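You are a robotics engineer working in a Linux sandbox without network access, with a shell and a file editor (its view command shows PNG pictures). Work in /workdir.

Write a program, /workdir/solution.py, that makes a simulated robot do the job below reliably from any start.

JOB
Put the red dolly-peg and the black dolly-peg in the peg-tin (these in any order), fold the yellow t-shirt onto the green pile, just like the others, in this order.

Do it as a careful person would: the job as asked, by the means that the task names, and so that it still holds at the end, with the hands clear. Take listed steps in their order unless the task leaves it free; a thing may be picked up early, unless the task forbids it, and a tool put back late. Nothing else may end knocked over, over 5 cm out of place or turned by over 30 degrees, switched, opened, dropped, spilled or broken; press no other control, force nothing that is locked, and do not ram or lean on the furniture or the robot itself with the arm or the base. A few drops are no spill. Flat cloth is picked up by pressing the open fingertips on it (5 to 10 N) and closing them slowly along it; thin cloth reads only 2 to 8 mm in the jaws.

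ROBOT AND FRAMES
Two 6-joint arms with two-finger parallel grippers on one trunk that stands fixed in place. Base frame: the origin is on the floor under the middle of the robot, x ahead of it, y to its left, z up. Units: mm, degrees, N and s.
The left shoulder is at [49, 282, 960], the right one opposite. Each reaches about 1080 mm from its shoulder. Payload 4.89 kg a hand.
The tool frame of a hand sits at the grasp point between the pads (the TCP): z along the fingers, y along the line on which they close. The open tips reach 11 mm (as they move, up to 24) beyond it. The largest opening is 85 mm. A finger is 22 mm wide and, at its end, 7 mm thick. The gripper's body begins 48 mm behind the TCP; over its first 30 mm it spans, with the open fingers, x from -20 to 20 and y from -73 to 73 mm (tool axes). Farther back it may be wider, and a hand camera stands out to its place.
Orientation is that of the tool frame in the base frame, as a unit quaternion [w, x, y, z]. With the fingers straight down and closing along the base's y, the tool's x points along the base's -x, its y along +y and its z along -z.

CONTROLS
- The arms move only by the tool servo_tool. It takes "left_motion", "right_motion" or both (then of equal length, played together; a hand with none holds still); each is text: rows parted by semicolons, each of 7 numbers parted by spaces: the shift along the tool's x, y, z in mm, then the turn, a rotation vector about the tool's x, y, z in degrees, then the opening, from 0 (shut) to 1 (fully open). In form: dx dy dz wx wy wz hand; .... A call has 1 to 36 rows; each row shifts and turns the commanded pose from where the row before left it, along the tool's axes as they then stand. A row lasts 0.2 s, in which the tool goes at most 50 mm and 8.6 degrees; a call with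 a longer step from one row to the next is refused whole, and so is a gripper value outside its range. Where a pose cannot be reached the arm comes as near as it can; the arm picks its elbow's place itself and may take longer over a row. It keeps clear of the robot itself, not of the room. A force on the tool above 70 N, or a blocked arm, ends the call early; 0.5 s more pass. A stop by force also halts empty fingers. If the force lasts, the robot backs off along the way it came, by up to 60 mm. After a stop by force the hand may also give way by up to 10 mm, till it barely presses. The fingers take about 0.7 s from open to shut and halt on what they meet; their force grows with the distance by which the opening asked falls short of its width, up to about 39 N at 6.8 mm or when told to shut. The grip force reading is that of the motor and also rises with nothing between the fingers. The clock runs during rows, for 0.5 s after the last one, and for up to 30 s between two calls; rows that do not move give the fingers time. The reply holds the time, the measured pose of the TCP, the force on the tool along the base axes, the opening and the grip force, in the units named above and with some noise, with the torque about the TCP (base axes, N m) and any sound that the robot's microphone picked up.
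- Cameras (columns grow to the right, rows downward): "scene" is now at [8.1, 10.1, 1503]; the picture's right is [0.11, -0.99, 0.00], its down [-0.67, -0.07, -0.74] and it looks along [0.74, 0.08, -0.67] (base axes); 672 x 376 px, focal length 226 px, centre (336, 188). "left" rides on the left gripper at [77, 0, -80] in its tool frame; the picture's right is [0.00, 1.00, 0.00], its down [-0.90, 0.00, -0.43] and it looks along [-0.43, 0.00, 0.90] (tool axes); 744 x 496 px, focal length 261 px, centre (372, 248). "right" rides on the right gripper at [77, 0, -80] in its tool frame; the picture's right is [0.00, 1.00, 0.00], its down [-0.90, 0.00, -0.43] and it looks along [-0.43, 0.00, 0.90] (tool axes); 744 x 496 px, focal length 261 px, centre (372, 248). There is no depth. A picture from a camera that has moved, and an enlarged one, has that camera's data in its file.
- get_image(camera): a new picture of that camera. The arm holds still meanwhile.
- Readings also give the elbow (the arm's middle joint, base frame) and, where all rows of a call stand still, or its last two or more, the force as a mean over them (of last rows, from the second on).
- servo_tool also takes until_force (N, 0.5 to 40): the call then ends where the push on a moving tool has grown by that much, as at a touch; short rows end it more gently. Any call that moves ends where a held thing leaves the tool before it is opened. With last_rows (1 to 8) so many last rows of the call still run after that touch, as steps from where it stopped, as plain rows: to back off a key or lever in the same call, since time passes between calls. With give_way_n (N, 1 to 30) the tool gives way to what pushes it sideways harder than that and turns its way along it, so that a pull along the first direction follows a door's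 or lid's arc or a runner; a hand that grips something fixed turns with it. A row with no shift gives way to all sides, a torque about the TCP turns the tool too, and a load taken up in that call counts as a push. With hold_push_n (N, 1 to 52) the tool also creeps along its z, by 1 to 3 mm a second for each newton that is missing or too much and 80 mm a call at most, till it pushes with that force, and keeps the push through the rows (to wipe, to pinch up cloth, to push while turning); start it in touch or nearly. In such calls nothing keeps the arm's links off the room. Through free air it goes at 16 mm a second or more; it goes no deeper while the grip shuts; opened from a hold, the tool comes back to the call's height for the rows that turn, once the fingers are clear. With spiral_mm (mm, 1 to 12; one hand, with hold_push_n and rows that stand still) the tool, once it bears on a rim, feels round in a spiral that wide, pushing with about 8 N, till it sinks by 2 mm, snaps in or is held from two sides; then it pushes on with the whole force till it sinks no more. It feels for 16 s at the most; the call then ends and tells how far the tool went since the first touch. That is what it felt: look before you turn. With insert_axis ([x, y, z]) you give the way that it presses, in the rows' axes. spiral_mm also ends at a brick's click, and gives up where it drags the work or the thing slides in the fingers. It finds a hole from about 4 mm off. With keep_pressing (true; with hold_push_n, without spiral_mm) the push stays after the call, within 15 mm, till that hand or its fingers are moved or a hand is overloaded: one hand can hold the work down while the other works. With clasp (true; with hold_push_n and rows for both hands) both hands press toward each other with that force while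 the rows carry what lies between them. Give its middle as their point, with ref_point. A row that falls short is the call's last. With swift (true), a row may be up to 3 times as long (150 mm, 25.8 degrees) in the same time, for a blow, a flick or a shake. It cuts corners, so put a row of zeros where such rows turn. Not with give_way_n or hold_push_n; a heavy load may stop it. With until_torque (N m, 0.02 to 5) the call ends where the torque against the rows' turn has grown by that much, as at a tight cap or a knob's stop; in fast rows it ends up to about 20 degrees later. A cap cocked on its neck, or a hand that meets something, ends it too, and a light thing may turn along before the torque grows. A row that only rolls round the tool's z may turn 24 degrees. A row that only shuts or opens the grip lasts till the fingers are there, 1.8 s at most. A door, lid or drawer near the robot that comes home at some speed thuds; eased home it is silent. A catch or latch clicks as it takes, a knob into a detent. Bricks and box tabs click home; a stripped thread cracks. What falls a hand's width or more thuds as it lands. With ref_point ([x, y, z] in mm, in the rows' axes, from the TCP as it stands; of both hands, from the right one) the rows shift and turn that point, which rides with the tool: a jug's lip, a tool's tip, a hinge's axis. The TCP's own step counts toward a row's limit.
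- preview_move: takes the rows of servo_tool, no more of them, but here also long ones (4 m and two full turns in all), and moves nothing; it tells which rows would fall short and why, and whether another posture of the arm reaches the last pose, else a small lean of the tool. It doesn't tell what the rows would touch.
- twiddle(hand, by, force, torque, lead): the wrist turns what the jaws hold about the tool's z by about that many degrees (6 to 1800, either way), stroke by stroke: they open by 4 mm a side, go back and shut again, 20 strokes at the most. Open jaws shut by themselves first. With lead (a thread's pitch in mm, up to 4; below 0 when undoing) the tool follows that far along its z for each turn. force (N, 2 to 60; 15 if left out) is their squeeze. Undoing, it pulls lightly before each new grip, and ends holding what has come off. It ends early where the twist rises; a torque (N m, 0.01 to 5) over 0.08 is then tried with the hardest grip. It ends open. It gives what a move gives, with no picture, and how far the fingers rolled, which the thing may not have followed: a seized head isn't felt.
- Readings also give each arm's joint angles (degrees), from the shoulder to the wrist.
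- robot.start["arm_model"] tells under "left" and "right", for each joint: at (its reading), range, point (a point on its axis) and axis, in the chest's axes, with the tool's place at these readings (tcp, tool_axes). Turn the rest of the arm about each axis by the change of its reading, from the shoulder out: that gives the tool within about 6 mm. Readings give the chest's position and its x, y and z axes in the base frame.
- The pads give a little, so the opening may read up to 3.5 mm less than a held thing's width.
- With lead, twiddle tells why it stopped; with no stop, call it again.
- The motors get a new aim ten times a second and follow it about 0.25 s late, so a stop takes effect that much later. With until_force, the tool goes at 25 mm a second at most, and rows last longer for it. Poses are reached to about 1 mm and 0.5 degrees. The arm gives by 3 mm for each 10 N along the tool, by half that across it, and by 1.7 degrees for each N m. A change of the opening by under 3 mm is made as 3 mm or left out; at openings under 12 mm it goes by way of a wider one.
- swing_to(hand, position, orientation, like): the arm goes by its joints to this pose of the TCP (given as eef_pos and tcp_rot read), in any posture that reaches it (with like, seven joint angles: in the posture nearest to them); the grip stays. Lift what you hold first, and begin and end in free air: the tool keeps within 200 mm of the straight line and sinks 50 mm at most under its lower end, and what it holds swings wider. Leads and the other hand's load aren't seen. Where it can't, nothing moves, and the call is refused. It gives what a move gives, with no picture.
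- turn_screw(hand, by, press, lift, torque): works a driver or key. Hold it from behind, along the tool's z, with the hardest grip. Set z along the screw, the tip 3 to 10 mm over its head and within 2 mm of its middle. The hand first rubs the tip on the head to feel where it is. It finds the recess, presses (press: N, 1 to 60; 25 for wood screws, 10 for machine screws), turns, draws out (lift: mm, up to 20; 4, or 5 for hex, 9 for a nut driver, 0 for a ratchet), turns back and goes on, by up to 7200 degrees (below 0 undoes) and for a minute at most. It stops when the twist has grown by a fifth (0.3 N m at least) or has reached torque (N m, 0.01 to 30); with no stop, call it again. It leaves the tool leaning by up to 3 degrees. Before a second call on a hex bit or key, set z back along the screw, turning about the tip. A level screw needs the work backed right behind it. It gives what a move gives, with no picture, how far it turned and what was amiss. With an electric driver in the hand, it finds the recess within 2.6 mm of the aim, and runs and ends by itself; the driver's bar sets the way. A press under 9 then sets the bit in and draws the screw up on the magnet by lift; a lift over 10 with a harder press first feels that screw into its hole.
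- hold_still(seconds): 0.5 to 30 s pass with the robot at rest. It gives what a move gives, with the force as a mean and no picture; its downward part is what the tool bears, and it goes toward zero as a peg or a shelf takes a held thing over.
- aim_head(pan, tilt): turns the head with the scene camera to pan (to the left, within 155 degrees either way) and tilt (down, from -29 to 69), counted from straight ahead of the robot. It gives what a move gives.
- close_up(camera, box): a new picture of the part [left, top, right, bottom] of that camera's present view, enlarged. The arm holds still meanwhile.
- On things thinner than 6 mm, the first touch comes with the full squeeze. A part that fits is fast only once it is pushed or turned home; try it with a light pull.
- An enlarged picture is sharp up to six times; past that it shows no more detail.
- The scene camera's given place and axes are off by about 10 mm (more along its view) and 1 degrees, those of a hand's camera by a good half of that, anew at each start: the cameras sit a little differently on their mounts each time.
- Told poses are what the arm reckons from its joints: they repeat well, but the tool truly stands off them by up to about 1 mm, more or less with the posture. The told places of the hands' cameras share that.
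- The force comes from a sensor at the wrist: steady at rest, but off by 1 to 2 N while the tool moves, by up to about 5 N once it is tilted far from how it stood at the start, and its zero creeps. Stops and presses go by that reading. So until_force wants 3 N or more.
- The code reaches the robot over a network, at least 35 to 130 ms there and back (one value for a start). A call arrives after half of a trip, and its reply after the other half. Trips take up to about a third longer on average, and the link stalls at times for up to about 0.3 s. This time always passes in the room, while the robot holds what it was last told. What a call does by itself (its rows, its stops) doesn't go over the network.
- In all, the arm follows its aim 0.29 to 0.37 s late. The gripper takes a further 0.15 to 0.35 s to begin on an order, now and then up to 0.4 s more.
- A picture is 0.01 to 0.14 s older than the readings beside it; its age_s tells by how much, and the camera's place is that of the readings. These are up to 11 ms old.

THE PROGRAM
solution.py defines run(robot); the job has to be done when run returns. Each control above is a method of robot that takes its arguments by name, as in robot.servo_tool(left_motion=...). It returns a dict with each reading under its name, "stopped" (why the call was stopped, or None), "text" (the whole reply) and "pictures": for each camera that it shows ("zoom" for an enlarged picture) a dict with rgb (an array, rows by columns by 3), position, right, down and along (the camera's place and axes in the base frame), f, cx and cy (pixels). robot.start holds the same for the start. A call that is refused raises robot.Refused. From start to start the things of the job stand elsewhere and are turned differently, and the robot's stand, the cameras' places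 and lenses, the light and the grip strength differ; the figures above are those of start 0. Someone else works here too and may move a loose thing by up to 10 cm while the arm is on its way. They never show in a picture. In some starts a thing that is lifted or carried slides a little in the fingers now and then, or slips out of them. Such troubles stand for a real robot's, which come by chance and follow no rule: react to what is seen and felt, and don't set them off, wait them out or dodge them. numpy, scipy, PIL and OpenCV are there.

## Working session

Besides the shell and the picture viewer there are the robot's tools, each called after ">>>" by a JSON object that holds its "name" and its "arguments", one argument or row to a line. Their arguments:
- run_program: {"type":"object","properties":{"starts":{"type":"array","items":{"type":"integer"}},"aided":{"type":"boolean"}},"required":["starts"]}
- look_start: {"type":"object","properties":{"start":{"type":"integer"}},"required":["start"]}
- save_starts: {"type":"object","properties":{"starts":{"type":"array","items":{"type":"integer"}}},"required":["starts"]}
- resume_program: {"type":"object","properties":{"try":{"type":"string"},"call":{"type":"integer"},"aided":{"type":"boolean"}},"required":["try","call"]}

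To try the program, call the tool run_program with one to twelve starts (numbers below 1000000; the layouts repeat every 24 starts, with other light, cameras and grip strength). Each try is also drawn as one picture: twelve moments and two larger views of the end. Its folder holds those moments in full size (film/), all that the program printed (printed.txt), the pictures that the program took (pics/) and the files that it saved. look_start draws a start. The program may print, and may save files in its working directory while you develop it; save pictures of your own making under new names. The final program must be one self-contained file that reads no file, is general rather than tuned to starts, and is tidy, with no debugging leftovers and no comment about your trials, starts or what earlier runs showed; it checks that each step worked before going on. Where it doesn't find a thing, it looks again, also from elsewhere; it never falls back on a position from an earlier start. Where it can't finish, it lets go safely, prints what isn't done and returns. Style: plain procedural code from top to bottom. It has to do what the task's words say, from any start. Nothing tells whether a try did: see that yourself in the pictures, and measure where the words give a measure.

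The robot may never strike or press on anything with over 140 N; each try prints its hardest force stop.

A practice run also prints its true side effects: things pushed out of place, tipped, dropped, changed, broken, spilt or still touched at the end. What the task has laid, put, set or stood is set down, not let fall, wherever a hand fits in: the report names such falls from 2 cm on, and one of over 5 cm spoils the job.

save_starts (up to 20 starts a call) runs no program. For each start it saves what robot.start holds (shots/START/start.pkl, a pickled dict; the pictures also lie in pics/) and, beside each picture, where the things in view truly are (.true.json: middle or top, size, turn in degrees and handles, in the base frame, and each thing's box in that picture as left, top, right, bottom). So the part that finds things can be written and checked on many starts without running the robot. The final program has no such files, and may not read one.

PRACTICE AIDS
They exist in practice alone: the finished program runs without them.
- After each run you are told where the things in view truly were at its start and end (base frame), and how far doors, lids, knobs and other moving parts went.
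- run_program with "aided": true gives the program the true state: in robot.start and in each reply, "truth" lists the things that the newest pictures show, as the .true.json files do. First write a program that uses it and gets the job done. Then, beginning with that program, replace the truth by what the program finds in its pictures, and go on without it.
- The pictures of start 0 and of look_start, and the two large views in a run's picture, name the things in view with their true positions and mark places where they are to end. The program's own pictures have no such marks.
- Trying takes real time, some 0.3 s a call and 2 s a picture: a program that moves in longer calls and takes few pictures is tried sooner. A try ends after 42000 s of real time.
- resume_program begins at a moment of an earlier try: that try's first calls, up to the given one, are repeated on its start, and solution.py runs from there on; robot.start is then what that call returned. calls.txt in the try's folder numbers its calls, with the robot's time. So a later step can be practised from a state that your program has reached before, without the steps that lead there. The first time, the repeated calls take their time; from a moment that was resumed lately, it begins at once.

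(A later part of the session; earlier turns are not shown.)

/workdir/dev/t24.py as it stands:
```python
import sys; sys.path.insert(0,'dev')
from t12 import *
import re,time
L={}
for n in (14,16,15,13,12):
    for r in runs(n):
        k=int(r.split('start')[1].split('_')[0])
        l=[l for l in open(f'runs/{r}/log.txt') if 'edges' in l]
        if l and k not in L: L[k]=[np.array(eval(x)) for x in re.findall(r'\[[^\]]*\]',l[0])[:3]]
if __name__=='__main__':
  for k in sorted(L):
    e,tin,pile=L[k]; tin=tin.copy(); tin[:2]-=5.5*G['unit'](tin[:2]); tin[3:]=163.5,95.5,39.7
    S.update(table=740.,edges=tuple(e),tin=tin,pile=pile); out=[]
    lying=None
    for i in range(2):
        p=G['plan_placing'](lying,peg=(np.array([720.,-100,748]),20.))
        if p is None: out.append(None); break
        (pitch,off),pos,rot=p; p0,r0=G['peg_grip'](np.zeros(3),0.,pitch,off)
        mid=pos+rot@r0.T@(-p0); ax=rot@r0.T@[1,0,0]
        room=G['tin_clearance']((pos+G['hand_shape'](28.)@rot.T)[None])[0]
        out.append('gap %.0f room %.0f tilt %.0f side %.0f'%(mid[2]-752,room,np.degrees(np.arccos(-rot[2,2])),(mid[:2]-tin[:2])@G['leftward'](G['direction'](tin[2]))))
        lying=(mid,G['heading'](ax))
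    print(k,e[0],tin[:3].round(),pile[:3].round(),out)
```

View /workdir/v/a.png

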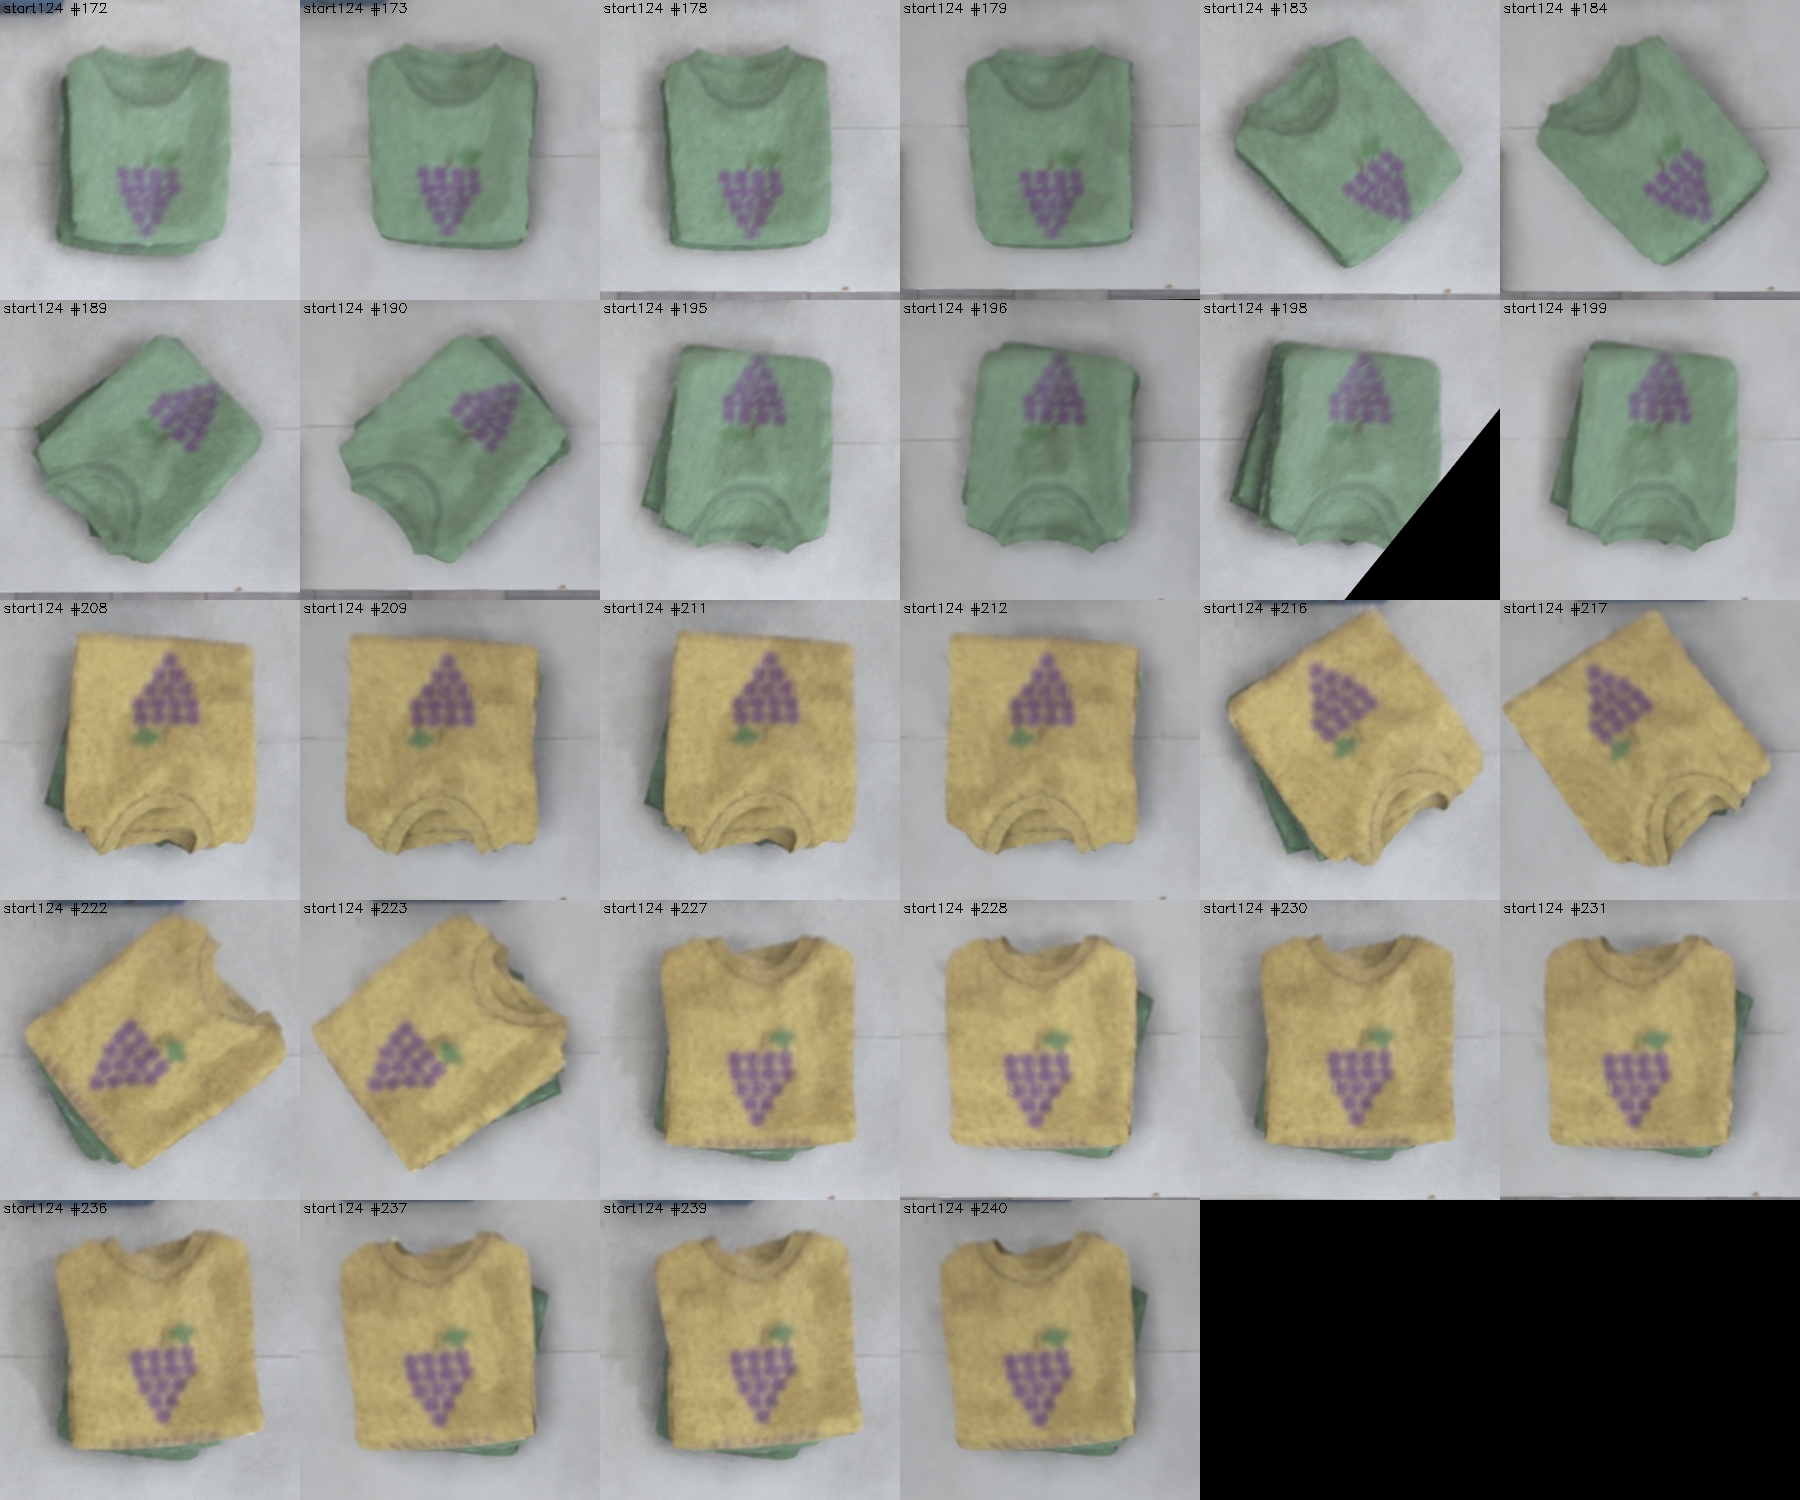

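View /workdir/v/b.png

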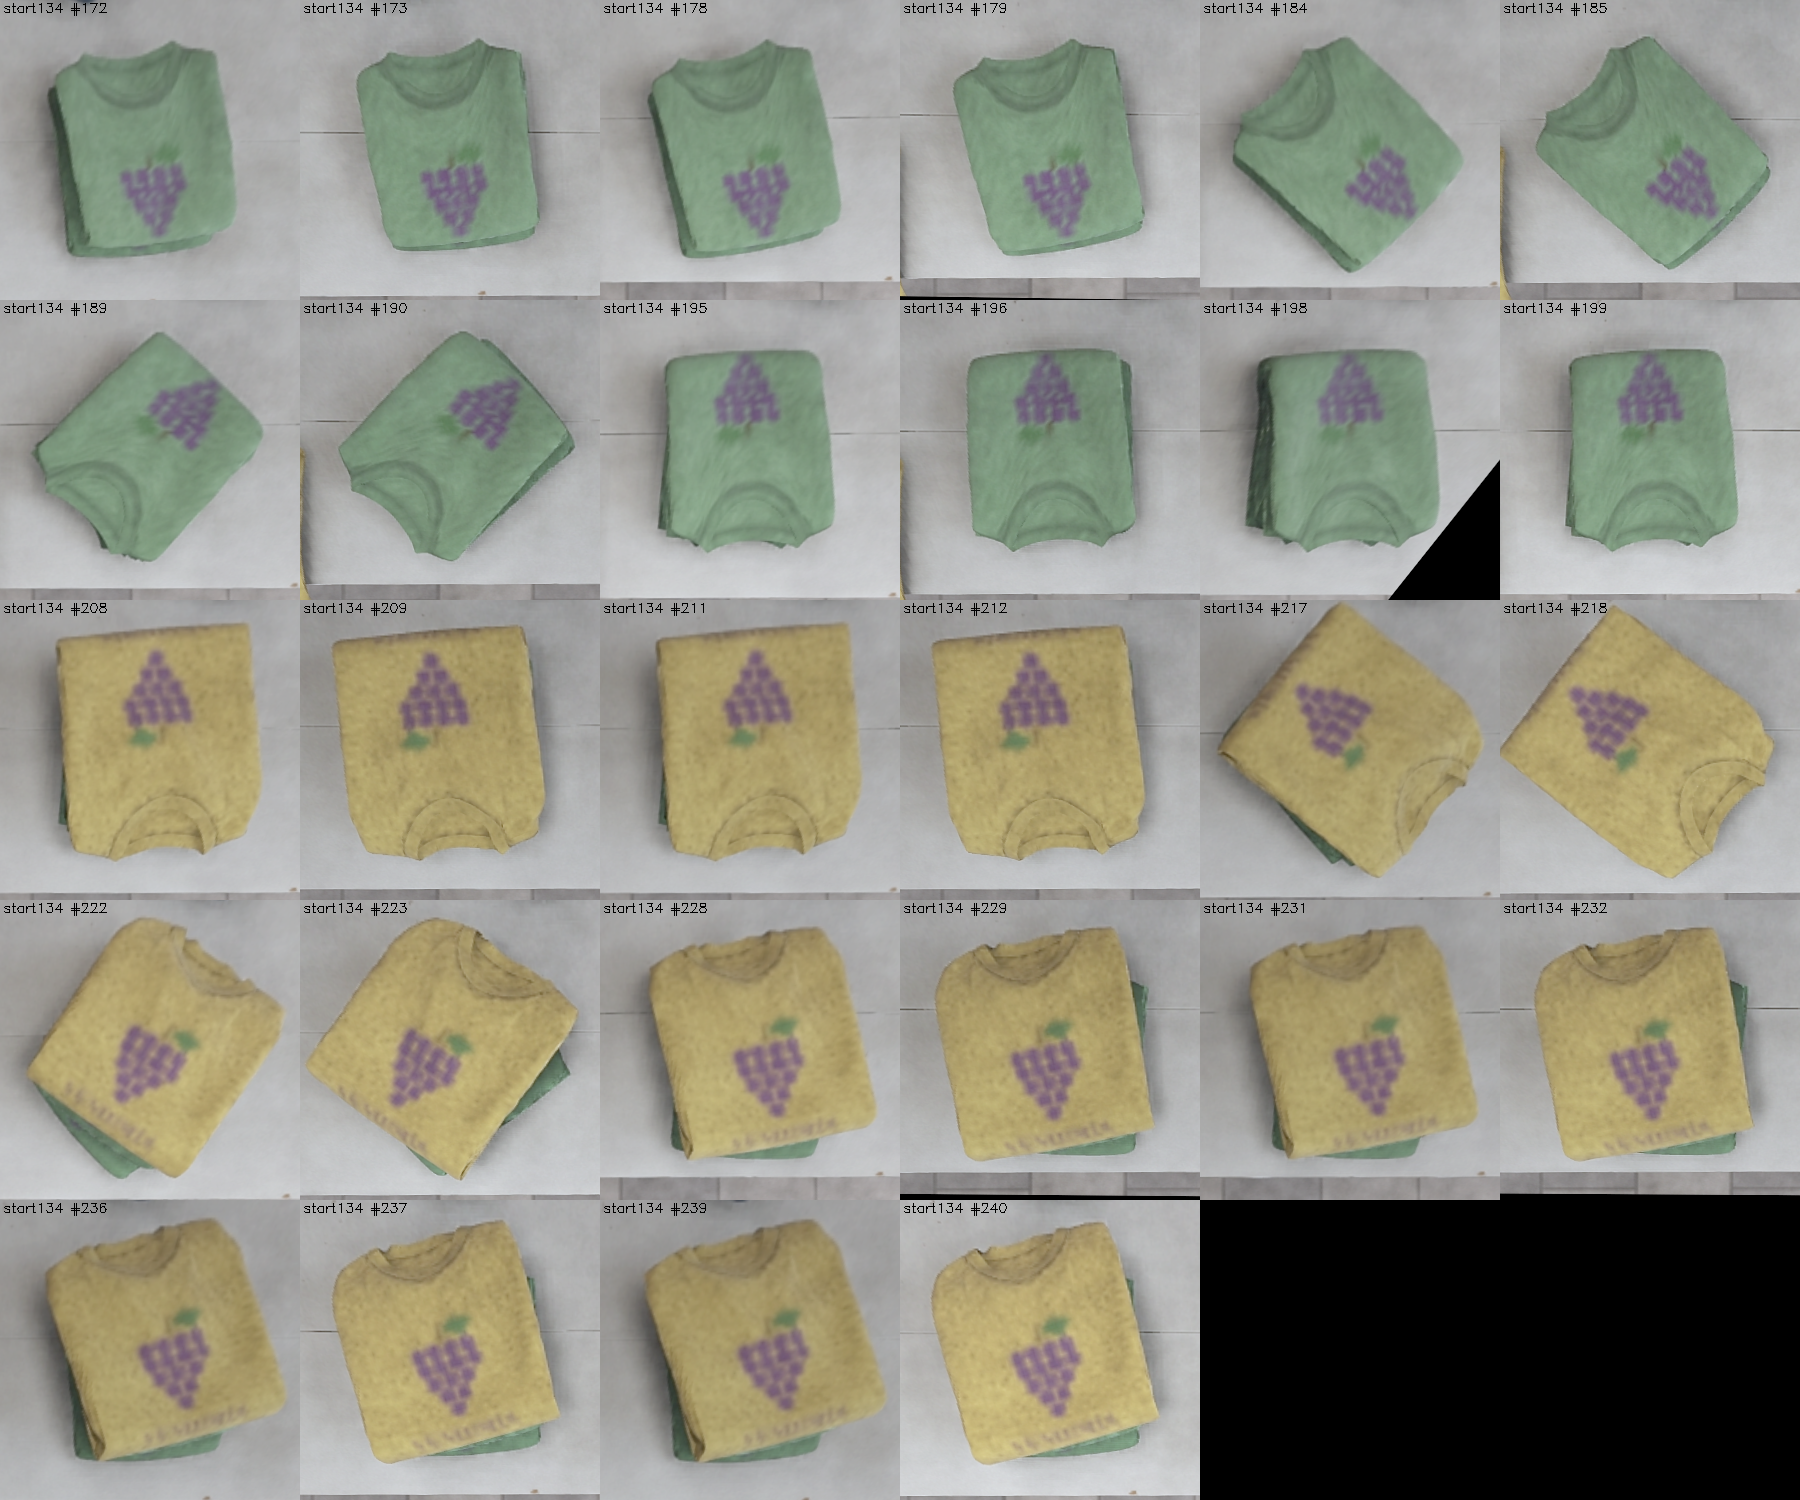

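```bash
cd /workdir && cat dev/t31.py; cat src/f_pile.py | sed -n 1,140p | grep -nE 'say|tag|dev_look'
```

```text
from t24 import *
log=[]
G['say']=lambda *a:log.append(a)
G['travel']=G['move']=lambda *a,**k:None
G['look_at_pile']=lambda:S['pile']
for k in sorted(L):
    e,tin,pile=L[k]; tin=tin.copy(); tin[:2]-=5.5*G['unit'](tin[:2]); tin[3:]=163.5,95.5,39.7
    pile=pile.copy(); pile[3:5]=214,178; home=pile.copy(); y=max(-435.,e[1]+135)
    if pile[1]>y+35: pile[:2]=min(pile[0],e[0]+190),y
    S.update(table=740.,edges=tuple(e),tin=tin,pile=pile); y0=G['work_middle'](); out=[]
    for dy in (0,30):
        jobs=[G['fold_job'](np.array([e[0]+380,y0+dy+s*73.]),np.array([e[0]-13,y0+dy+s*73.]),22.*s,50.) for s in (-1,1)]
        c,p=G['plan_jobs'](*jobs)
        out.append(p and ' '.join('%d/%d/h%d'%(r['yaw'],np.degrees(np.arccos(-r['rotation'][2,2])),(r['way'][-1][0]+22*r['way'][-1][1][:,2])[2]-740) for r in p.values()))
    pile[:2]=e[0]+150,min(y0-275,-250); log.clear(); t=time.time()
    a=G['face_pile'](180.); b=G['face_pile'](home[2])
    print(k,int(e[0]),int(y0),out,a,b,' '.join('%d(%d)'%(l[2],max(l[4])) for l in log if l[0]=='cage'),'%.1fs'%(time.time()-t))
26:            say('pile', pile, [(t['centre'], t['yaw']) for t in LOG['truth'] or [] if 'folded' in t['name']])
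50:            say('push', part, hand, pitch, flip, shift, turn, slant, aside)
83:                    say('cage', turn, stroke, wrap(inward), [round(np.degrees(np.arccos(-w[k][1][2, 2]))) for w in ways for k in (2, -3)])
```

```bash
cd /workdir && for r in runs/016_* runs/017_*; do echo "== $r"; grep -E ' (pile|cage|push) ' $r/log.txt | cut -c1-190 | head -40; done | head -230
```

```text
== runs/016_start10
   edges [590.0, -705.0, 700.0] tin [1080.1, -369.2, 58.6, 163.3, 88.2, 38.2] pile [779.1, -358.8, -32.5, 198.7, 170.0, 39.5] left over [] {'opening': 30.0, 'hem_open': 33.0, 'hem_inset': 26
   pile [778.8, -361.0, -29.7, 212.9, 177.8, 39.5] [([784.0, -365.0, 771.0], -120.0), ([782.0, -357.0, 750.0], -122.0)]
   push 1.0 right 22.0 1 [0.3, -74.0] -2.8 26.0 -38.1
   pile [765.5, -425.3, -32.8, 211.2, 177.3, 39.5] [([770.0, -430.0, 771.0], -123.0), ([768.0, -423.0, 750.0], -125.0)]
   pile [765.4, -426.1, -32.0, 212.8, 177.5, 39.5] [([770.0, -430.0, 771.0], -123.0), ([768.0, -423.0, 750.0], -125.0)]
   push 1.0 right 22.0 1 [-25.4, 173.1] -0.8 26.0 -42.7
   pile [783.4, -263.3, -32.0, 215.4, 177.6, 39.5] [([788.0, -267.0, 771.0], -123.0), ([786.0, -262.0, 750.0], -127.0)]
   push 1.0 right 10.0 1 [-43.4, 10.3] -0.8 19.0 -26.8
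   pile [748.9, -242.6, -38.2, 212.3, 177.7, 39.5] [([751.0, -245.0, 771.0], -129.0), ([751.0, -242.0, 750.0], -132.0)]
   cage -141.8 -90 -38.2 [20, 33, 20, 20]
   pile [748.0, -236.6, -127.8, 211.1, 178.4, 39.5] [([746.0, -237.0, 771.0], 142.0), ([750.0, -237.0, 750.0], 138.0)]
   cage -52.2 -52.2 -37.8 [20, 20, 20, 20]
   pile [744.0, -232.0, -179.0, 212.7, 179.1, 39.5] [([744.0, -230.0, 771.0], 91.0), ([741.0, -229.0, 750.0], 88.0)]
   pile [744.0, -232.0, -179.0, 212.7, 179.1, 39.5] [([743.0, -230.0, 771.0], 91.0), ([741.0, -229.0, 750.0], 88.0)]
   cage 149.3 40 -89.0 [20, 20, 20, 20]
   pile [742.5, -241.0, -134.8, 212.7, 179.1, 39.5] [([740.0, -236.0, 771.0], 133.0), ([741.0, -234.0, 750.0], 131.0)]
   cage 105.1 90 -134.8 [20, 20, 20, 20]
   pile [742.0, -248.1, -39.8, 212.7, 179.1, 39.5] [([744.0, -245.0, 771.0], -129.0), ([740.0, -247.0, 750.0], -134.0)]
   cage 10.0 10.0 -129.8 [20, 20, 20, 20]
   pile [745.2, -244.2, -26.9, 212.7, 179.1, 39.5] [([747.0, -241.0, 771.0], -115.0), ([745.0, -241.0, 750.0], -120.0)]
   pile [744.4, -244.5, -27.1, 212.7, 179.1, 39.5] [([747.0, -241.0, 771.0], -115.0), ([745.0, -241.0, 750.0], -120.0)]
   push 1.0 right 22.0 1 [34.4, -116.5] -2.6 26.0 -40.5
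   pile [730.1, -347.4, -29.5, 212.7, 179.1, 39.5] [([732.0, -344.0, 771.0], -118.0), ([730.0, -346.0, 750.0], -122.0)]
   push 1.0 right 22.0 1 [48.6, -13.5] -0.2 14.1 -26.0
   pile [787.5, -366.0, -27.8, 212.7, 179.1, 39.5] [([791.0, -365.0, 771.0], -117.0), ([788.0, -365.0, 750.0], -122.0)]
== runs/016_start11
   edges [590.0, -805.0, 600.0] tin [1032.5, -443.9, 55.9, 163.5, 86.4, 39.2] pile [751.8, -392.7, 1.3, 198.7, 169.8, 39.5] left over [] {'opening': 30.0, 'hem_open': 33.0, 'hem_inset': 26.0
   pile [752.0, -394.8, 2.0, 218.8, 178.7, 39.5] [([761.0, -395.0, 771.0], -88.0), ([760.0, -391.0, 750.0], -91.0)]
   push 1.0 right 22.0 1 [-0.2, -40.2] -0.7 -2.0 5.6
   pile [753.8, -434.4, 1.3, 217.7, 178.7, 39.5] [([762.0, -435.0, 771.0], -89.0), ([761.0, -433.0, 750.0], -92.0)]
   pile [753.6, -434.1, 1.2, 217.4, 179.0, 39.5] [([762.0, -435.0, 771.0], -89.0), ([761.0, -433.0, 750.0], -92.0)]
   push 1.0 right 22.0 1 [-13.6, 162.9] 0.0 3.5 -5.6
   pile [740.8, -282.2, 4.5, 219.9, 179.1, 39.5] [([749.0, -282.0, 771.0], -86.0), ([748.0, -279.0, 750.0], -86.0)]
   cage 175.5 40 -85.5 [20, 20, 10, 10]
   pile [744.6, -276.6, 46.7, 212.5, 177.1, 39.5] [([748.0, -274.0, 771.0], -45.0), ([745.0, -279.0, 750.0], -45.0)]
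   cage 133.3 90 -133.3 [20, 20, 20, 20]
   pile [745.8, -281.5, 136.7, 211.0, 178.5, 39.5] [([747.0, -279.0, 771.0], 46.0), ([751.0, -280.0, 750.0], 44.0)]
   cage 43.3 43.3 -133.3 [20, 20, 20, 20]
   pile [748.1, -284.2, 181.4, 213.2, 179.2, 39.5] [([748.0, -283.0, 771.0], 91.0), ([746.0, -283.0, 750.0], 89.0)]
   pile [748.1, -284.2, 181.4, 213.2, 179.2, 39.5] [([742.0, -282.0, 771.0], 92.0), ([746.0, -283.0, 750.0], 90.0)]
   cage -179.4 40 -88.6 [20, 20, 20, 20]
   pile [751.5, -294.4, 222.2, 213.2, 179.2, 39.5] [([744.0, -293.0, 771.0], 133.0), ([750.0, -288.0, 750.0], 131.0)]
   cage 139.9 90 -137.8 [22, 20, 20, 20]
   pile [744.6, -298.5, 311.1, 213.2, 179.2, 39.5] [([749.0, -305.0, 771.0], -138.0), ([749.0, -299.0, 750.0], -142.0)]
   cage 50.9 50.9 -138.9 [21, 20, 20, 20]
   pile [750.3, -302.8, 361.8, 213.2, 179.2, 39.5] [([758.0, -301.0, 771.0], -86.0), ([759.0, -296.0, 750.0], -90.0)]
   pile [750.2, -302.6, 362.1, 213.2, 179.2, 39.5] [([758.0, -301.0, 771.0], -86.0), ([759.0, -296.0, 750.0], -90.0)]
   push 1.0 right 22.0 1 [1.8, -92.2] -0.0 -0.9 1.5
   pile [752.5, -394.5, 361.1, 213.2, 179.2, 39.5] [([761.0, -395.0, 771.0], -86.0), ([762.0, -389.0, 750.0], -90.0)]
== runs/016_start12
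   edges [590.0, -705.0, 700.0] tin [1112.1, -354.8, -68.3, 163.5, 95.5, 34.9] pile [815.2, -400.1, 16.5, 201.6, 168.1, 39.2] left over [] {'opening': 30.0, 'hem_open': 33.0, 'hem_inset': 26
   pile [814.1, -403.0, 18.4, 221.5, 177.1, 39.2] [([825.0, -400.0, 771.0], -72.0), ([823.0, -394.0, 750.0], -74.0)]
   push 1.0 right 22.0 1 [-74.1, 150.6] -2.0 8.7 -12.0
   pile [745.6, -257.6, 19.5, 215.8, 177.4, 39.2] [([752.0, -257.0, 771.0], -71.0), ([749.0, -253.0, 750.0], -72.0)]
   cage 160.5 -60 -70.5 [10, 35, 20, 20]
   pile [743.1, -259.9, -41.6, 211.4, 178.4, 39.2] [([747.0, -263.0, 771.0], -132.0), ([743.0, -257.0, 750.0], -133.0)]
   cage -138.4 -90 -41.6 [10, 30, 20, 20]
   pile [734.8, -256.2, -134.1, 211.9, 179.1, 39.2] [([734.0, -256.0, 771.0], 136.0), ([742.0, -257.0, 750.0], 135.0)]
   cage -45.9 -45.9 -44.1 [20, 20, 20, 20]
   pile [733.7, -248.4, -180.2, 212.6, 178.6, 39.2] [([734.0, -248.0, 771.0], 89.0), ([735.0, -251.0, 750.0], 89.0)]
   pile [733.7, -248.4, -180.2, 212.6, 178.6, 39.2] [([729.0, -248.0, 771.0], 89.0), ([735.0, -251.0, 750.0], 89.0)]
   cage -161.4 -120 -0.2 [10, 21, 10, 10]
   pile [733.2, -240.5, -306.3, 212.6, 178.6, 39.2] [([734.0, -239.0, 771.0], -36.0), ([729.0, -239.0, 750.0], -31.0)]
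   cage -35.2 -35.2 -36.3 [20, 20, 20, 20]
   pile [731.4, -242.3, -348.3, 212.6, 178.6, 39.2] [([735.0, -244.0, 771.0], -78.0), ([736.0, -239.0, 750.0], -74.0)]
   pile [732.1, -242.4, -348.7, 212.6, 178.6, 39.2] [([735.0, -244.0, 771.0], -78.0), ([736.0, -239.0, 750.0], -74.0)]
   push 1.0 right 22.0 1 [82.0, -160.6] 7.1 12.2 -24.8
   pile [795.2, -405.5, -347.7, 212.6, 178.6, 39.2] [([801.0, -407.0, 771.0], -79.0), ([802.0, -402.0, 750.0], -75.0)]
== runs/016_start14
   edges [638.0, -755.0, 650.0] tin [1074.9, -337.8, 61.4, 163.5, 92.7, 36.0] pile [800.0, -375.4, 8.3, 201.1, 169.4, 39.1] left over [] {'opening': 30.0, 'hem_open': 33.0, 'hem_inset': 26.0
   pile [800.3, -377.2, 9.8, 220.7, 178.2, 39.1] [([810.0, -376.0, 771.0], -81.0), ([810.0, -367.0, 750.0], -84.0)]
   push 1.0 right 22.0 1 [-0.3, -57.8] -1.5 -9.4 18.4
   pile [802.2, -435.8, 8.3, 220.3, 178.4, 39.1] [([813.0, -435.0, 771.0], -82.0), ([813.0, -428.0, 750.0], -85.0)]
   pile [801.9, -434.9, 7.0, 218.0, 178.6, 39.1] [([813.0, -435.0, 771.0], -82.0), ([813.0, -428.0, 750.0], -85.0)]
   push 1.0 right 22.0 1 [-13.9, 169.2] 1.3 -3.0 3.6
   pile [787.7, -274.2, 11.3, 218.8, 179.0, 39.1] [([796.0, -273.0, 771.0], -79.0), ([795.0, -265.0, 750.0], -81.0)]
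   cage 168.7 30 -78.7 [20, 20, 20, 19]
   pile [793.4, -269.8, 43.9, 213.3, 177.3, 39.1] [([797.0, -267.0, 771.0], -47.0), ([791.0, -270.0, 750.0], -48.0)]
   cage 136.1 100 -136.1 [24, 20, 20, 15]
   pile [793.8, -271.7, 145.4, 212.7, 179.1, 39.1] [([795.0, -271.0, 771.0], 55.0), ([796.0, -276.0, 750.0], 54.0)]
   cage 34.6 34.6 -124.6 [21, 20, 20, 20]
   pile [792.6, -272.8, 184.0, 213.6, 179.7, 39.1] [([792.0, -271.0, 771.0], 94.0), ([789.0, -275.0, 750.0], 92.0)]
   pile [792.6, -272.8, 184.0, 213.6, 179.7, 39.1] [([792.0, -271.0, 771.0], 94.0), ([789.0, -275.0, 750.0], 92.0)]
   cage -174.2 40 -86.0 [20, 20, 20, 18]
   pile [786.8, -279.3, 226.1, 213.6, 179.7, 39.1] [([791.0, -275.0, 771.0], 136.0), ([794.0, -274.0, 750.0], 135.0)]
   cage 143.7 90 -133.9 [24, 20, 20, 18]
   pile [791.5, -275.8, 316.9, 213.6, 179.7, 39.1] [([792.0, -274.0, 771.0], -133.0), ([783.0, -268.0, 750.0], -139.0)]
   cage 52.9 52.9 -133.1 [21, 20, 20, 20]
   pile [781.0, -277.2, 373.9, 213.6, 179.7, 39.1] [([783.0, -275.0, 771.0], -75.0), ([778.0, -271.0, 750.0], -82.0)]
   pile [781.8, -277.5, 372.4, 213.6, 179.7, 39.1] [([783.0, -275.0, 771.0], -75.0), ([778.0, -271.0, 750.0], -82.0)]
   push 1.0 right 22.0 1 [18.6, -99.6] -2.6 -0.5 4.5
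   pile [799.0, -374.9, 371.4, 213.6, 179.7, 39.1] [([801.0, -372.0, 771.0], -77.0), ([797.0, -368.0, 750.0], -83.0)]
== runs/016_start15
   edges [590.0, -705.0, 705.0] tin [1043.3, -272.8, 268.8, 164.2, 94.8, 35.9] pile [776.6, -414.7, -18.5, 197.4, 171.2, 39.7] left over [] {'opening': 30.0, 'hem_open': 33.0, 'hem_inset': 2
   pile [776.0, -415.1, -17.9, 215.7, 178.5, 39.7] [([784.0, -418.0, 771.0], -108.0), ([782.0, -413.0, 750.0], -111.0)]
   push 1.0 right 22.0 1 [-36.0, 129.4] -0.6 26.0 -42.9
   pile [758.2, -294.5, -18.3, 216.5, 178.2, 39.7] [([765.0, -297.0, 771.0], -108.0), ([762.0, -295.0, 750.0], -112.0)]
   cage -161.7 -100 -18.3 [10, 33, 20, 20]
   pile [763.0, -299.6, -113.5, 210.5, 179.8, 39.7] [([763.0, -301.0, 771.0], 156.0), ([765.0, -300.0, 750.0], 154.0)]
   cage -66.5 -66.5 -23.5 [20, 27, 20, 20]
   pile [762.4, -299.6, -175.9, 214.0, 178.0, 39.7] [([763.0, -299.0, 771.0], 93.0), ([759.0, -312.0, 750.0], 96.0)]
   pile [762.4, -299.6, -175.9, 214.0, 178.0, 39.7] [([763.0, -298.0, 771.0], 93.0), ([759.0, -312.0, 750.0], 96.0)]
   cage 158.0 40 -85.9 [20, 20, 10, 10]
   pile [756.1, -302.8, -135.0, 214.0, 178.0, 39.7] [([759.0, -301.0, 771.0], 133.0), ([762.0, -303.0, 750.0], 133.0)]
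   cage 117.2 90 -135.0 [23, 20, 20, 20]
   pile [761.4, -300.2, -49.6, 214.0, 178.0, 39.7] [([758.0, -302.0, 771.0], -139.0), ([759.0, -298.0, 750.0], -140.0)]
   cage 31.7 31.7 -139.6 [22, 20, 20, 20]
   pile [761.3, -303.8, -18.3, 214.0, 178.0, 39.7] [([762.0, -302.0, 771.0], -109.0), ([763.0, -299.0, 750.0], -111.0)]
   pile [762.6, -303.6, -18.8, 214.0, 178.0, 39.7] [([762.0, -302.0, 771.0], -109.0), ([763.0, -299.0, 750.0], -111.0)]
   push 1.0 right 22.0 1 [13.4, -111.5] 0.9 25.2 -42.9
   pile [759.4, -410.2, -17.7, 214.0, 178.0, 39.7] [([760.0, -407.0, 771.0], -108.0), ([762.0, -407.0, 750.0], -109.0)]
== runs/016_start17
   edges [590.0, -805.0, 600.0] tin [1092.3, -440.4, 55.1, 163.8, 88.3, 39.0] pile [785.6, -440.4, -11.5, 199.1, 170.3, 39.7] left over [] {'opening': 30.0, 'hem_open': 33.0, 'hem_inset': 26
   pile [784.6, -442.4, -11.2, 218.5, 178.3, 39.7] [([793.0, -445.0, 771.0], -102.0), ([791.0, -444.0, 750.0], -104.0)]
   push 1.0 right 22.0 1 [-44.6, 191.1] -0.3 24.5 -40.4
   pile [752.7, -265.0, -7.5, 219.0, 177.8, 39.7] [([759.0, -266.0, 771.0], -98.0), ([757.0, -270.0, 750.0], -100.0)]
   cage -172.5 -120 -7.5 [10, 31, 20, 20]
   pile [753.0, -264.8, -124.4, 210.3, 178.6, 39.7] [([751.0, -265.0, 771.0], 145.0), ([755.0, -266.0, 750.0], 145.0)]
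   cage -55.6 -55.6 -34.4 [20, 23, 20, 20]
   pile [751.7, -260.1, -178.8, 213.5, 179.3, 39.7] [([750.0, -259.0, 771.0], 91.0), ([747.0, -261.0, 750.0], 90.0)]
   pile [751.7, -260.1, -178.8, 213.5, 179.3, 39.7] [([750.0, -258.0, 771.0], 91.0), ([746.0, -261.0, 750.0], 90.0)]
   cage 167.6 40 -88.8 [20, 20, 20, 20]
   pile [748.0, -267.8, -140.5, 213.5, 179.3, 39.7] [([747.0, -263.0, 771.0], 129.0), ([749.0, -263.0, 750.0], 129.0)]
   cage 129.3 100 -140.5 [21, 20, 20, 20]
   pile [751.3, -270.1, -44.2, 213.5, 179.3, 39.7] [([747.0, -270.0, 771.0], -133.0), ([746.0, -267.0, 750.0], -133.0)]
   cage 33.0 33.0 -134.2 [20, 20, 20, 20]
   pile [750.8, -266.4, -14.4, 213.5, 179.3, 39.7] [([749.0, -268.0, 771.0], -103.0), ([750.0, -271.0, 750.0], -103.0)]
   pile [750.8, -265.8, -14.9, 213.5, 179.3, 39.7] [([749.0, -268.0, 771.0], -103.0), ([750.0, -271.0, 750.0], -103.0)]
   push 1.0 right 22.0 1 [33.8, -176.6] 3.7 23.9 -42.6
   pile [765.4, -438.9, -16.6, 213.5, 179.3, 39.7] [([761.0, -441.0, 771.0], -105.0), ([762.0, -444.0, 750.0], -105.0)]
== runs/016_start18
   edges [590.0, -795.0, 605.0] tin [1071.6, -348.3, -72.8, 163.4, 95.7, 35.1] pile [751.6, -505.5, 1.3, 201.1, 169.3, 38.2] left over [] {'opening': 30.0, 'hem_open': 33.0, 'hem_inset': 26.
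   pile [751.7, -508.3, 1.8, 217.9, 179.6, 38.2] [([760.0, -511.0, 771.0], -88.0), ([759.0, -507.0, 750.0], -91.0)]
   push 1.0 right 22.0 1 [-11.7, 243.5] -0.5 1.2 -1.5
   pile [740.4, -274.1, 2.7, 218.3, 180.7, 38.2] [([747.0, -276.0, 771.0], -87.0), ([748.0, -273.0, 750.0], -87.0)]
   cage 177.3 40 -87.3 [20, 20, 20, 20]
   pile [741.7, -269.6, 41.6, 214.6, 179.0, 38.2] [([745.0, -269.0, 771.0], -49.0), ([742.0, -273.0, 750.0], -49.0)]
   cage 138.4 100 -138.4 [21, 20, 10, 10]
   pile [745.5, -262.4, 140.4, 213.2, 180.1, 38.2] [([746.0, -263.0, 771.0], 50.0), ([746.0, -265.0, 750.0], 49.0)]
   cage 39.6 39.6 -129.6 [20, 20, 20, 20]
   pile [741.5, -263.0, 180.0, 213.1, 180.0, 38.2] [([742.0, -263.0, 771.0], 89.0), ([738.0, -263.0, 750.0], 88.0)]
== runs/016_start20
   edges [590.0, -605.0, 800.0] tin [1074.4, -257.6, 268.8, 163.7, 95.1, 35.7] pile [839.0, -179.7, -18.9, 198.5, 169.8, 39.6] left over [] {'opening': 30.0, 'hem_open': 33.0, 'hem_inset': 2
   pile [837.0, -181.2, -16.1, 219.5, 177.7, 39.6] [([846.0, -184.0, 771.0], -106.0), ([844.0, -181.0, 750.0], -109.0)]
   push 1.0 right 0.0 1 [-57.0, -253.8] -2.8 4.8 -6.0
   pile [777.4, -435.5, -18.6, 215.0, 177.9, 39.6] [([785.0, -439.0, 771.0], -109.0), ([783.0, -435.0, 750.0], -112.0)]
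   pile [777.9, -435.0, -19.7, 213.7, 179.4, 39.6] [([785.0, -439.0, 771.0], -109.0), ([783.0, -435.0, 750.0], -112.0)]
   push 1.0 right 22.0 1 [-37.9, 164.3] 1.1 26.0 -44.6
   pile [762.0, -278.6, -19.0, 215.1, 177.7, 39.6] [([767.0, -281.0, 771.0], -109.0), ([765.0, -278.0, 750.0], -113.0)]
   cage -161.0 -100 -19.0 [10, 31, 20, 20]
   pile [767.4, -277.1, -116.8, 209.7, 181.1, 39.6] [([767.0, -278.0, 771.0], 153.0), ([766.0, -279.0, 750.0], 149.0)]
   cage -63.2 -63.2 -26.8 [20, 25, 20, 20]
   pile [764.8, -276.1, -177.9, 215.5, 177.9, 39.6] [([765.0, -275.0, 771.0], 92.0), ([759.0, -273.0, 750.0], 89.0)]
   pile [764.8, -276.1, -177.9, 215.5, 177.9, 39.6] [([762.0, -275.0, 771.0], 93.0), ([759.0, -273.0, 750.0], 89.0)]
   cage 161.9 40 -87.9 [20, 20, 20, 20]
   pile [767.5, -288.7, -137.3, 215.5, 177.9, 39.6] [([764.0, -284.0, 771.0], 134.0), ([764.0, -280.0, 750.0], 131.0)]
   cage 121.2 90 -137.3 [23, 20, 20, 20]
   pile [765.9, -292.3, -46.2, 215.5, 177.9, 39.6] [([765.0, -294.0, 771.0], -138.0), ([763.0, -297.0, 750.0], -141.0)]
   cage 30.1 30.1 -136.2 [21, 20, 20, 20]
   pile [766.7, -289.3, -15.9, 215.5, 177.9, 39.6] [([766.0, -289.0, 771.0], -105.0), ([769.0, -294.0, 750.0], -108.0)]
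   pile [766.5, -289.0, -16.3, 215.5, 177.9, 39.6] [([766.0, -289.0, 771.0], -105.0), ([769.0, -294.0, 750.0], -108.0)]
   push 1.0 right 22.0 1 [70.5, 107.8] 0.3 -17.0 26.9
   pile [825.9, -181.8, -13.8, 215.5, 177.9, 39.6] [([825.0, -182.0, 771.0], -102.0), ([829.0, -187.0, 750.0], -105.0)]
== runs/016_start22
   edges [638.0, -660.0, 750.0] tin [1078.6, -194.4, 87.2, 164.0, 94.6, 36.8] pile [851.6, -238.7, -8.0, 198.7, 170.5, 39.6] left over [] {'opening': 30.0, 'hem_open': 33.0, 'hem_inset': 26.
   pile [850.7, -239.0, -7.8, 220.4, 179.2, 39.6] [([861.0, -241.0, 771.0], -97.0), ([860.0, -244.0, 750.0], -100.0)]
   push 1.0 right 10.0 1 [-22.7, -196.0] -0.1 1.3 -1.9
   pile [828.0, -429.7, -9.7, 216.6, 180.9, 39.6] [([839.0, -433.0, 771.0], -98.0), ([837.0, -437.0, 750.0], -101.0)]
   pile [827.7, -430.7, -8.5, 217.1, 179.4, 39.6] [([839.0, -433.0, 771.0], -98.0), ([837.0, -437.0, 750.0], -101.0)]
   push 1.0 right 22.0 1 [-39.7, 177.5] -1.2 21.7 -34.8
   pile [802.8, -265.9, -8.0, 215.9, 178.1, 39.6] [([811.0, -267.0, 771.0], -98.0), ([811.0, -272.0, 750.0], -99.0)]
   cage -172.0 60 -98.0 [10, 10, 20, 15]
   pile [801.1, -260.0, 51.7, 210.6, 177.1, 39.6] [([806.0, -257.0, 771.0], -39.0), ([804.0, -258.0, 750.0], -39.0)]
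   cage 128.3 90 -128.3 [23, 20, 20, 15]
   pile [800.7, -255.9, 139.0, 210.9, 177.5, 39.6] [([803.0, -255.0, 771.0], 48.0), ([805.0, -257.0, 750.0], 47.0)]
   cage 41.0 41.0 -131.0 [21, 20, 20, 20]
   pile [798.1, -259.9, 181.4, 213.2, 178.9, 39.6] [([800.0, -259.0, 771.0], 91.0), ([799.0, -258.0, 750.0], 90.0)]
   pile [798.1, -259.9, 181.4, 213.2, 178.9, 39.6] [([782.0, -255.0, 771.0], 94.0), ([785.0, -257.0, 750.0], 92.0)]
   cage 170.7 50 -88.6 [20, 20, 20, 16]
   pile [799.3, -270.9, 232.2, 213.2, 178.9, 39.6] [([788.0, -275.0, 771.0], 142.0), ([795.0, -267.0, 750.0], 141.0)]
   cage 120.0 90 -127.8 [23, 20, 20, 15]
   pile [788.4, -264.5, 318.0, 213.2, 178.9, 39.6] [([793.0, -277.0, 771.0], -131.0), ([794.0, -273.0, 750.0], -133.0)]
   cage 34.2 34.2 -132.0 [21, 20, 20, 20]
   pile [786.8, -257.3, 349.7, 213.2, 178.9, 39.6] [([799.0, -269.0, 771.0], -100.0), ([802.0, -271.0, 750.0], -102.0)]
   pile [786.5, -257.2, 349.9, 213.2, 178.9, 39.6] [([799.0, -269.0, 771.0], -100.0), ([802.0, -271.0, 750.0], -102.0)]
   push 1.0 right 22.0 1 [64.2, 18.1] 2.3 24.7 -27.5
== runs/016_start3
   edges [590.0, -605.0, 800.0] tin [1079.3, -290.6, 89.8, 164.3, 95.3, 36.7] pile [768.9, -292.2, -5.4, 199.6, 170.6, 39.8] left over [] {'opening': 30.0, 'hem_open': 33.0, 'hem_inset': 26.
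   pile [769.5, -293.9, -5.0, 219.8, 177.4, 39.8] [([778.0, -295.0, 771.0], -95.0), ([776.0, -296.0, 750.0], -98.0)]
   push 1.0 right 22.0 1 [-0.6, -141.1] -0.4 5.0 -7.3
   pile [767.2, -432.6, -4.8, 219.2, 177.6, 39.8] [([776.0, -434.0, 771.0], -96.0), ([774.0, -438.0, 750.0], -98.0)]
   pile [767.2, -431.8, -5.8, 217.7, 179.2, 39.8] [([776.0, -434.0, 771.0], -96.0), ([774.0, -438.0, 750.0], -98.0)]
   push 1.0 right 22.0 1 [-27.2, 177.3] 1.0 14.0 -23.1
   pile [745.5, -262.8, -0.5, 218.9, 176.9, 39.8] [([752.0, -263.0, 771.0], -92.0), ([751.0, -263.0, 750.0], -94.0)]
   cage -179.5 40 -90.5 [20, 20, 20, 20]
   pile [750.5, -256.0, 42.0, 212.0, 176.6, 39.8] [([753.0, -254.0, 771.0], -49.0), ([749.0, -256.0, 750.0], -51.0)]
   cage 138.0 100 -138.0 [21, 20, 20, 20]
   pile [751.6, -251.6, 141.0, 210.9, 176.2, 39.8] [([751.0, -250.0, 771.0], 50.0), ([753.0, -255.0, 750.0], 47.0)]
   cage 39.0 39.0 -129.0 [20, 20, 20, 20]
   pile [745.1, -251.3, 182.5, 212.1, 178.5, 39.8] [([744.0, -249.0, 771.0], 93.0), ([743.0, -252.0, 750.0], 90.0)]
   pile [745.1, -251.3, 182.5, 212.1, 178.5, 39.8] [([737.0, -249.0, 771.0], 93.0), ([743.0, -251.0, 750.0], 90.0)]
   cage 172.5 40 -87.5 [20, 20, 20, 20]
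   pile [740.0, -256.3, 223.8, 212.1, 178.5, 39.8] [([735.0, -259.0, 771.0], 134.0), ([743.0, -253.0, 750.0], 132.0)]
   cage 131.2 90 -136.2 [20, 20, 20, 20]
   pile [738.1, -253.6, 315.9, 212.1, 178.5, 39.8] [([743.0, -258.0, 771.0], -133.0), ([740.0, -251.0, 750.0], -137.0)]
   cage 39.1 39.1 -134.1 [20, 20, 20, 20]
   pile [744.8, -248.8, 358.2, 212.1, 178.5, 39.8] [([750.0, -253.0, 771.0], -92.0), ([748.0, -254.0, 750.0], -96.0)]
   pile [744.3, -248.6, 358.1, 212.1, 178.5, 39.8] [([750.0, -253.0, 771.0], -92.0), ([748.0, -254.0, 750.0], -96.0)]
   push 1.0 right 22.0 1 [25.3, -45.3] -3.0 26.0 -35.3
   pile [756.8, -293.2, 355.6, 212.1, 178.5, 39.8] [([763.0, -297.0, 771.0], -94.0), ([760.0, -301.0, 750.0], -98.0)]
== runs/016_start4
   edges [590.0, -705.0, 700.0] tin [1014.0, -270.9, -89.0, 163.3, 95.2, 36.9] pile [787.0, -327.6, -1.1, 200.0, 170.1, 39.6] left over [] {'opening': 30.0, 'hem_open': 33.0, 'hem_inset': 26
   pile [786.1, -329.3, -1.1, 221.1, 179.0, 39.6] [([795.0, -330.0, 771.0], -91.0), ([793.0, -329.0, 750.0], -94.0)]
   push 1.0 right 22.0 1 [-6.1, -105.7] -0.1 -2.2 3.5
   pile [780.4, -438.0, -0.0, 220.7, 178.0, 39.6] [([789.0, -437.0, 771.0], -91.0), ([787.0, -437.0, 750.0], -94.0)]
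   pile [779.3, -436.9, -1.2, 220.9, 179.4, 39.6] [([789.0, -437.0, 771.0], -91.0), ([787.0, -437.0, 750.0], -94.0)]
   push 1.0 right 22.0 1 [-39.3, 166.3] 1.2 13.9 -23.2
   pile [746.0, -279.6, 3.9, 219.3, 178.6, 39.6] [([754.0, -279.0, 771.0], -87.0), ([754.0, -276.0, 750.0], -89.0)]
   cage 176.1 40 -86.1 [20, 20, 10, 10]
   pile [752.9, -274.1, 48.4, 211.6, 177.7, 39.6] [([755.0, -271.0, 771.0], -43.0), ([751.0, -272.0, 750.0], -45.0)]
   cage 131.6 90 -131.6 [20, 20, 20, 20]
   pile [751.9, -280.0, 141.0, 211.7, 177.9, 39.6] [([752.0, -278.0, 771.0], 51.0), ([761.0, -281.0, 750.0], 45.0)]
   cage 39.0 39.0 -129.0 [20, 20, 20, 20]
   pile [760.4, -286.6, 183.1, 213.7, 179.0, 39.6] [([760.0, -284.0, 771.0], 93.0), ([760.0, -280.0, 750.0], 89.0)]
   pile [760.4, -286.6, 183.1, 213.7, 179.0, 39.6] [([760.0, -284.0, 771.0], 93.0), ([760.0, -280.0, 750.0], 89.0)]
   cage 175.8 40 -86.9 [20, 20, 20, 20]
   pile [765.4, -296.7, 230.1, 213.7, 179.0, 39.6] [([764.0, -293.0, 771.0], 138.0), ([765.0, -286.0, 750.0], 134.0)]
   cage 128.8 80 -129.9 [22, 20, 20, 20]
   pile [768.0, -299.1, 313.8, 213.7, 179.0, 39.6] [([765.0, -298.0, 771.0], -139.0), ([762.0, -300.0, 750.0], -143.0)]
```

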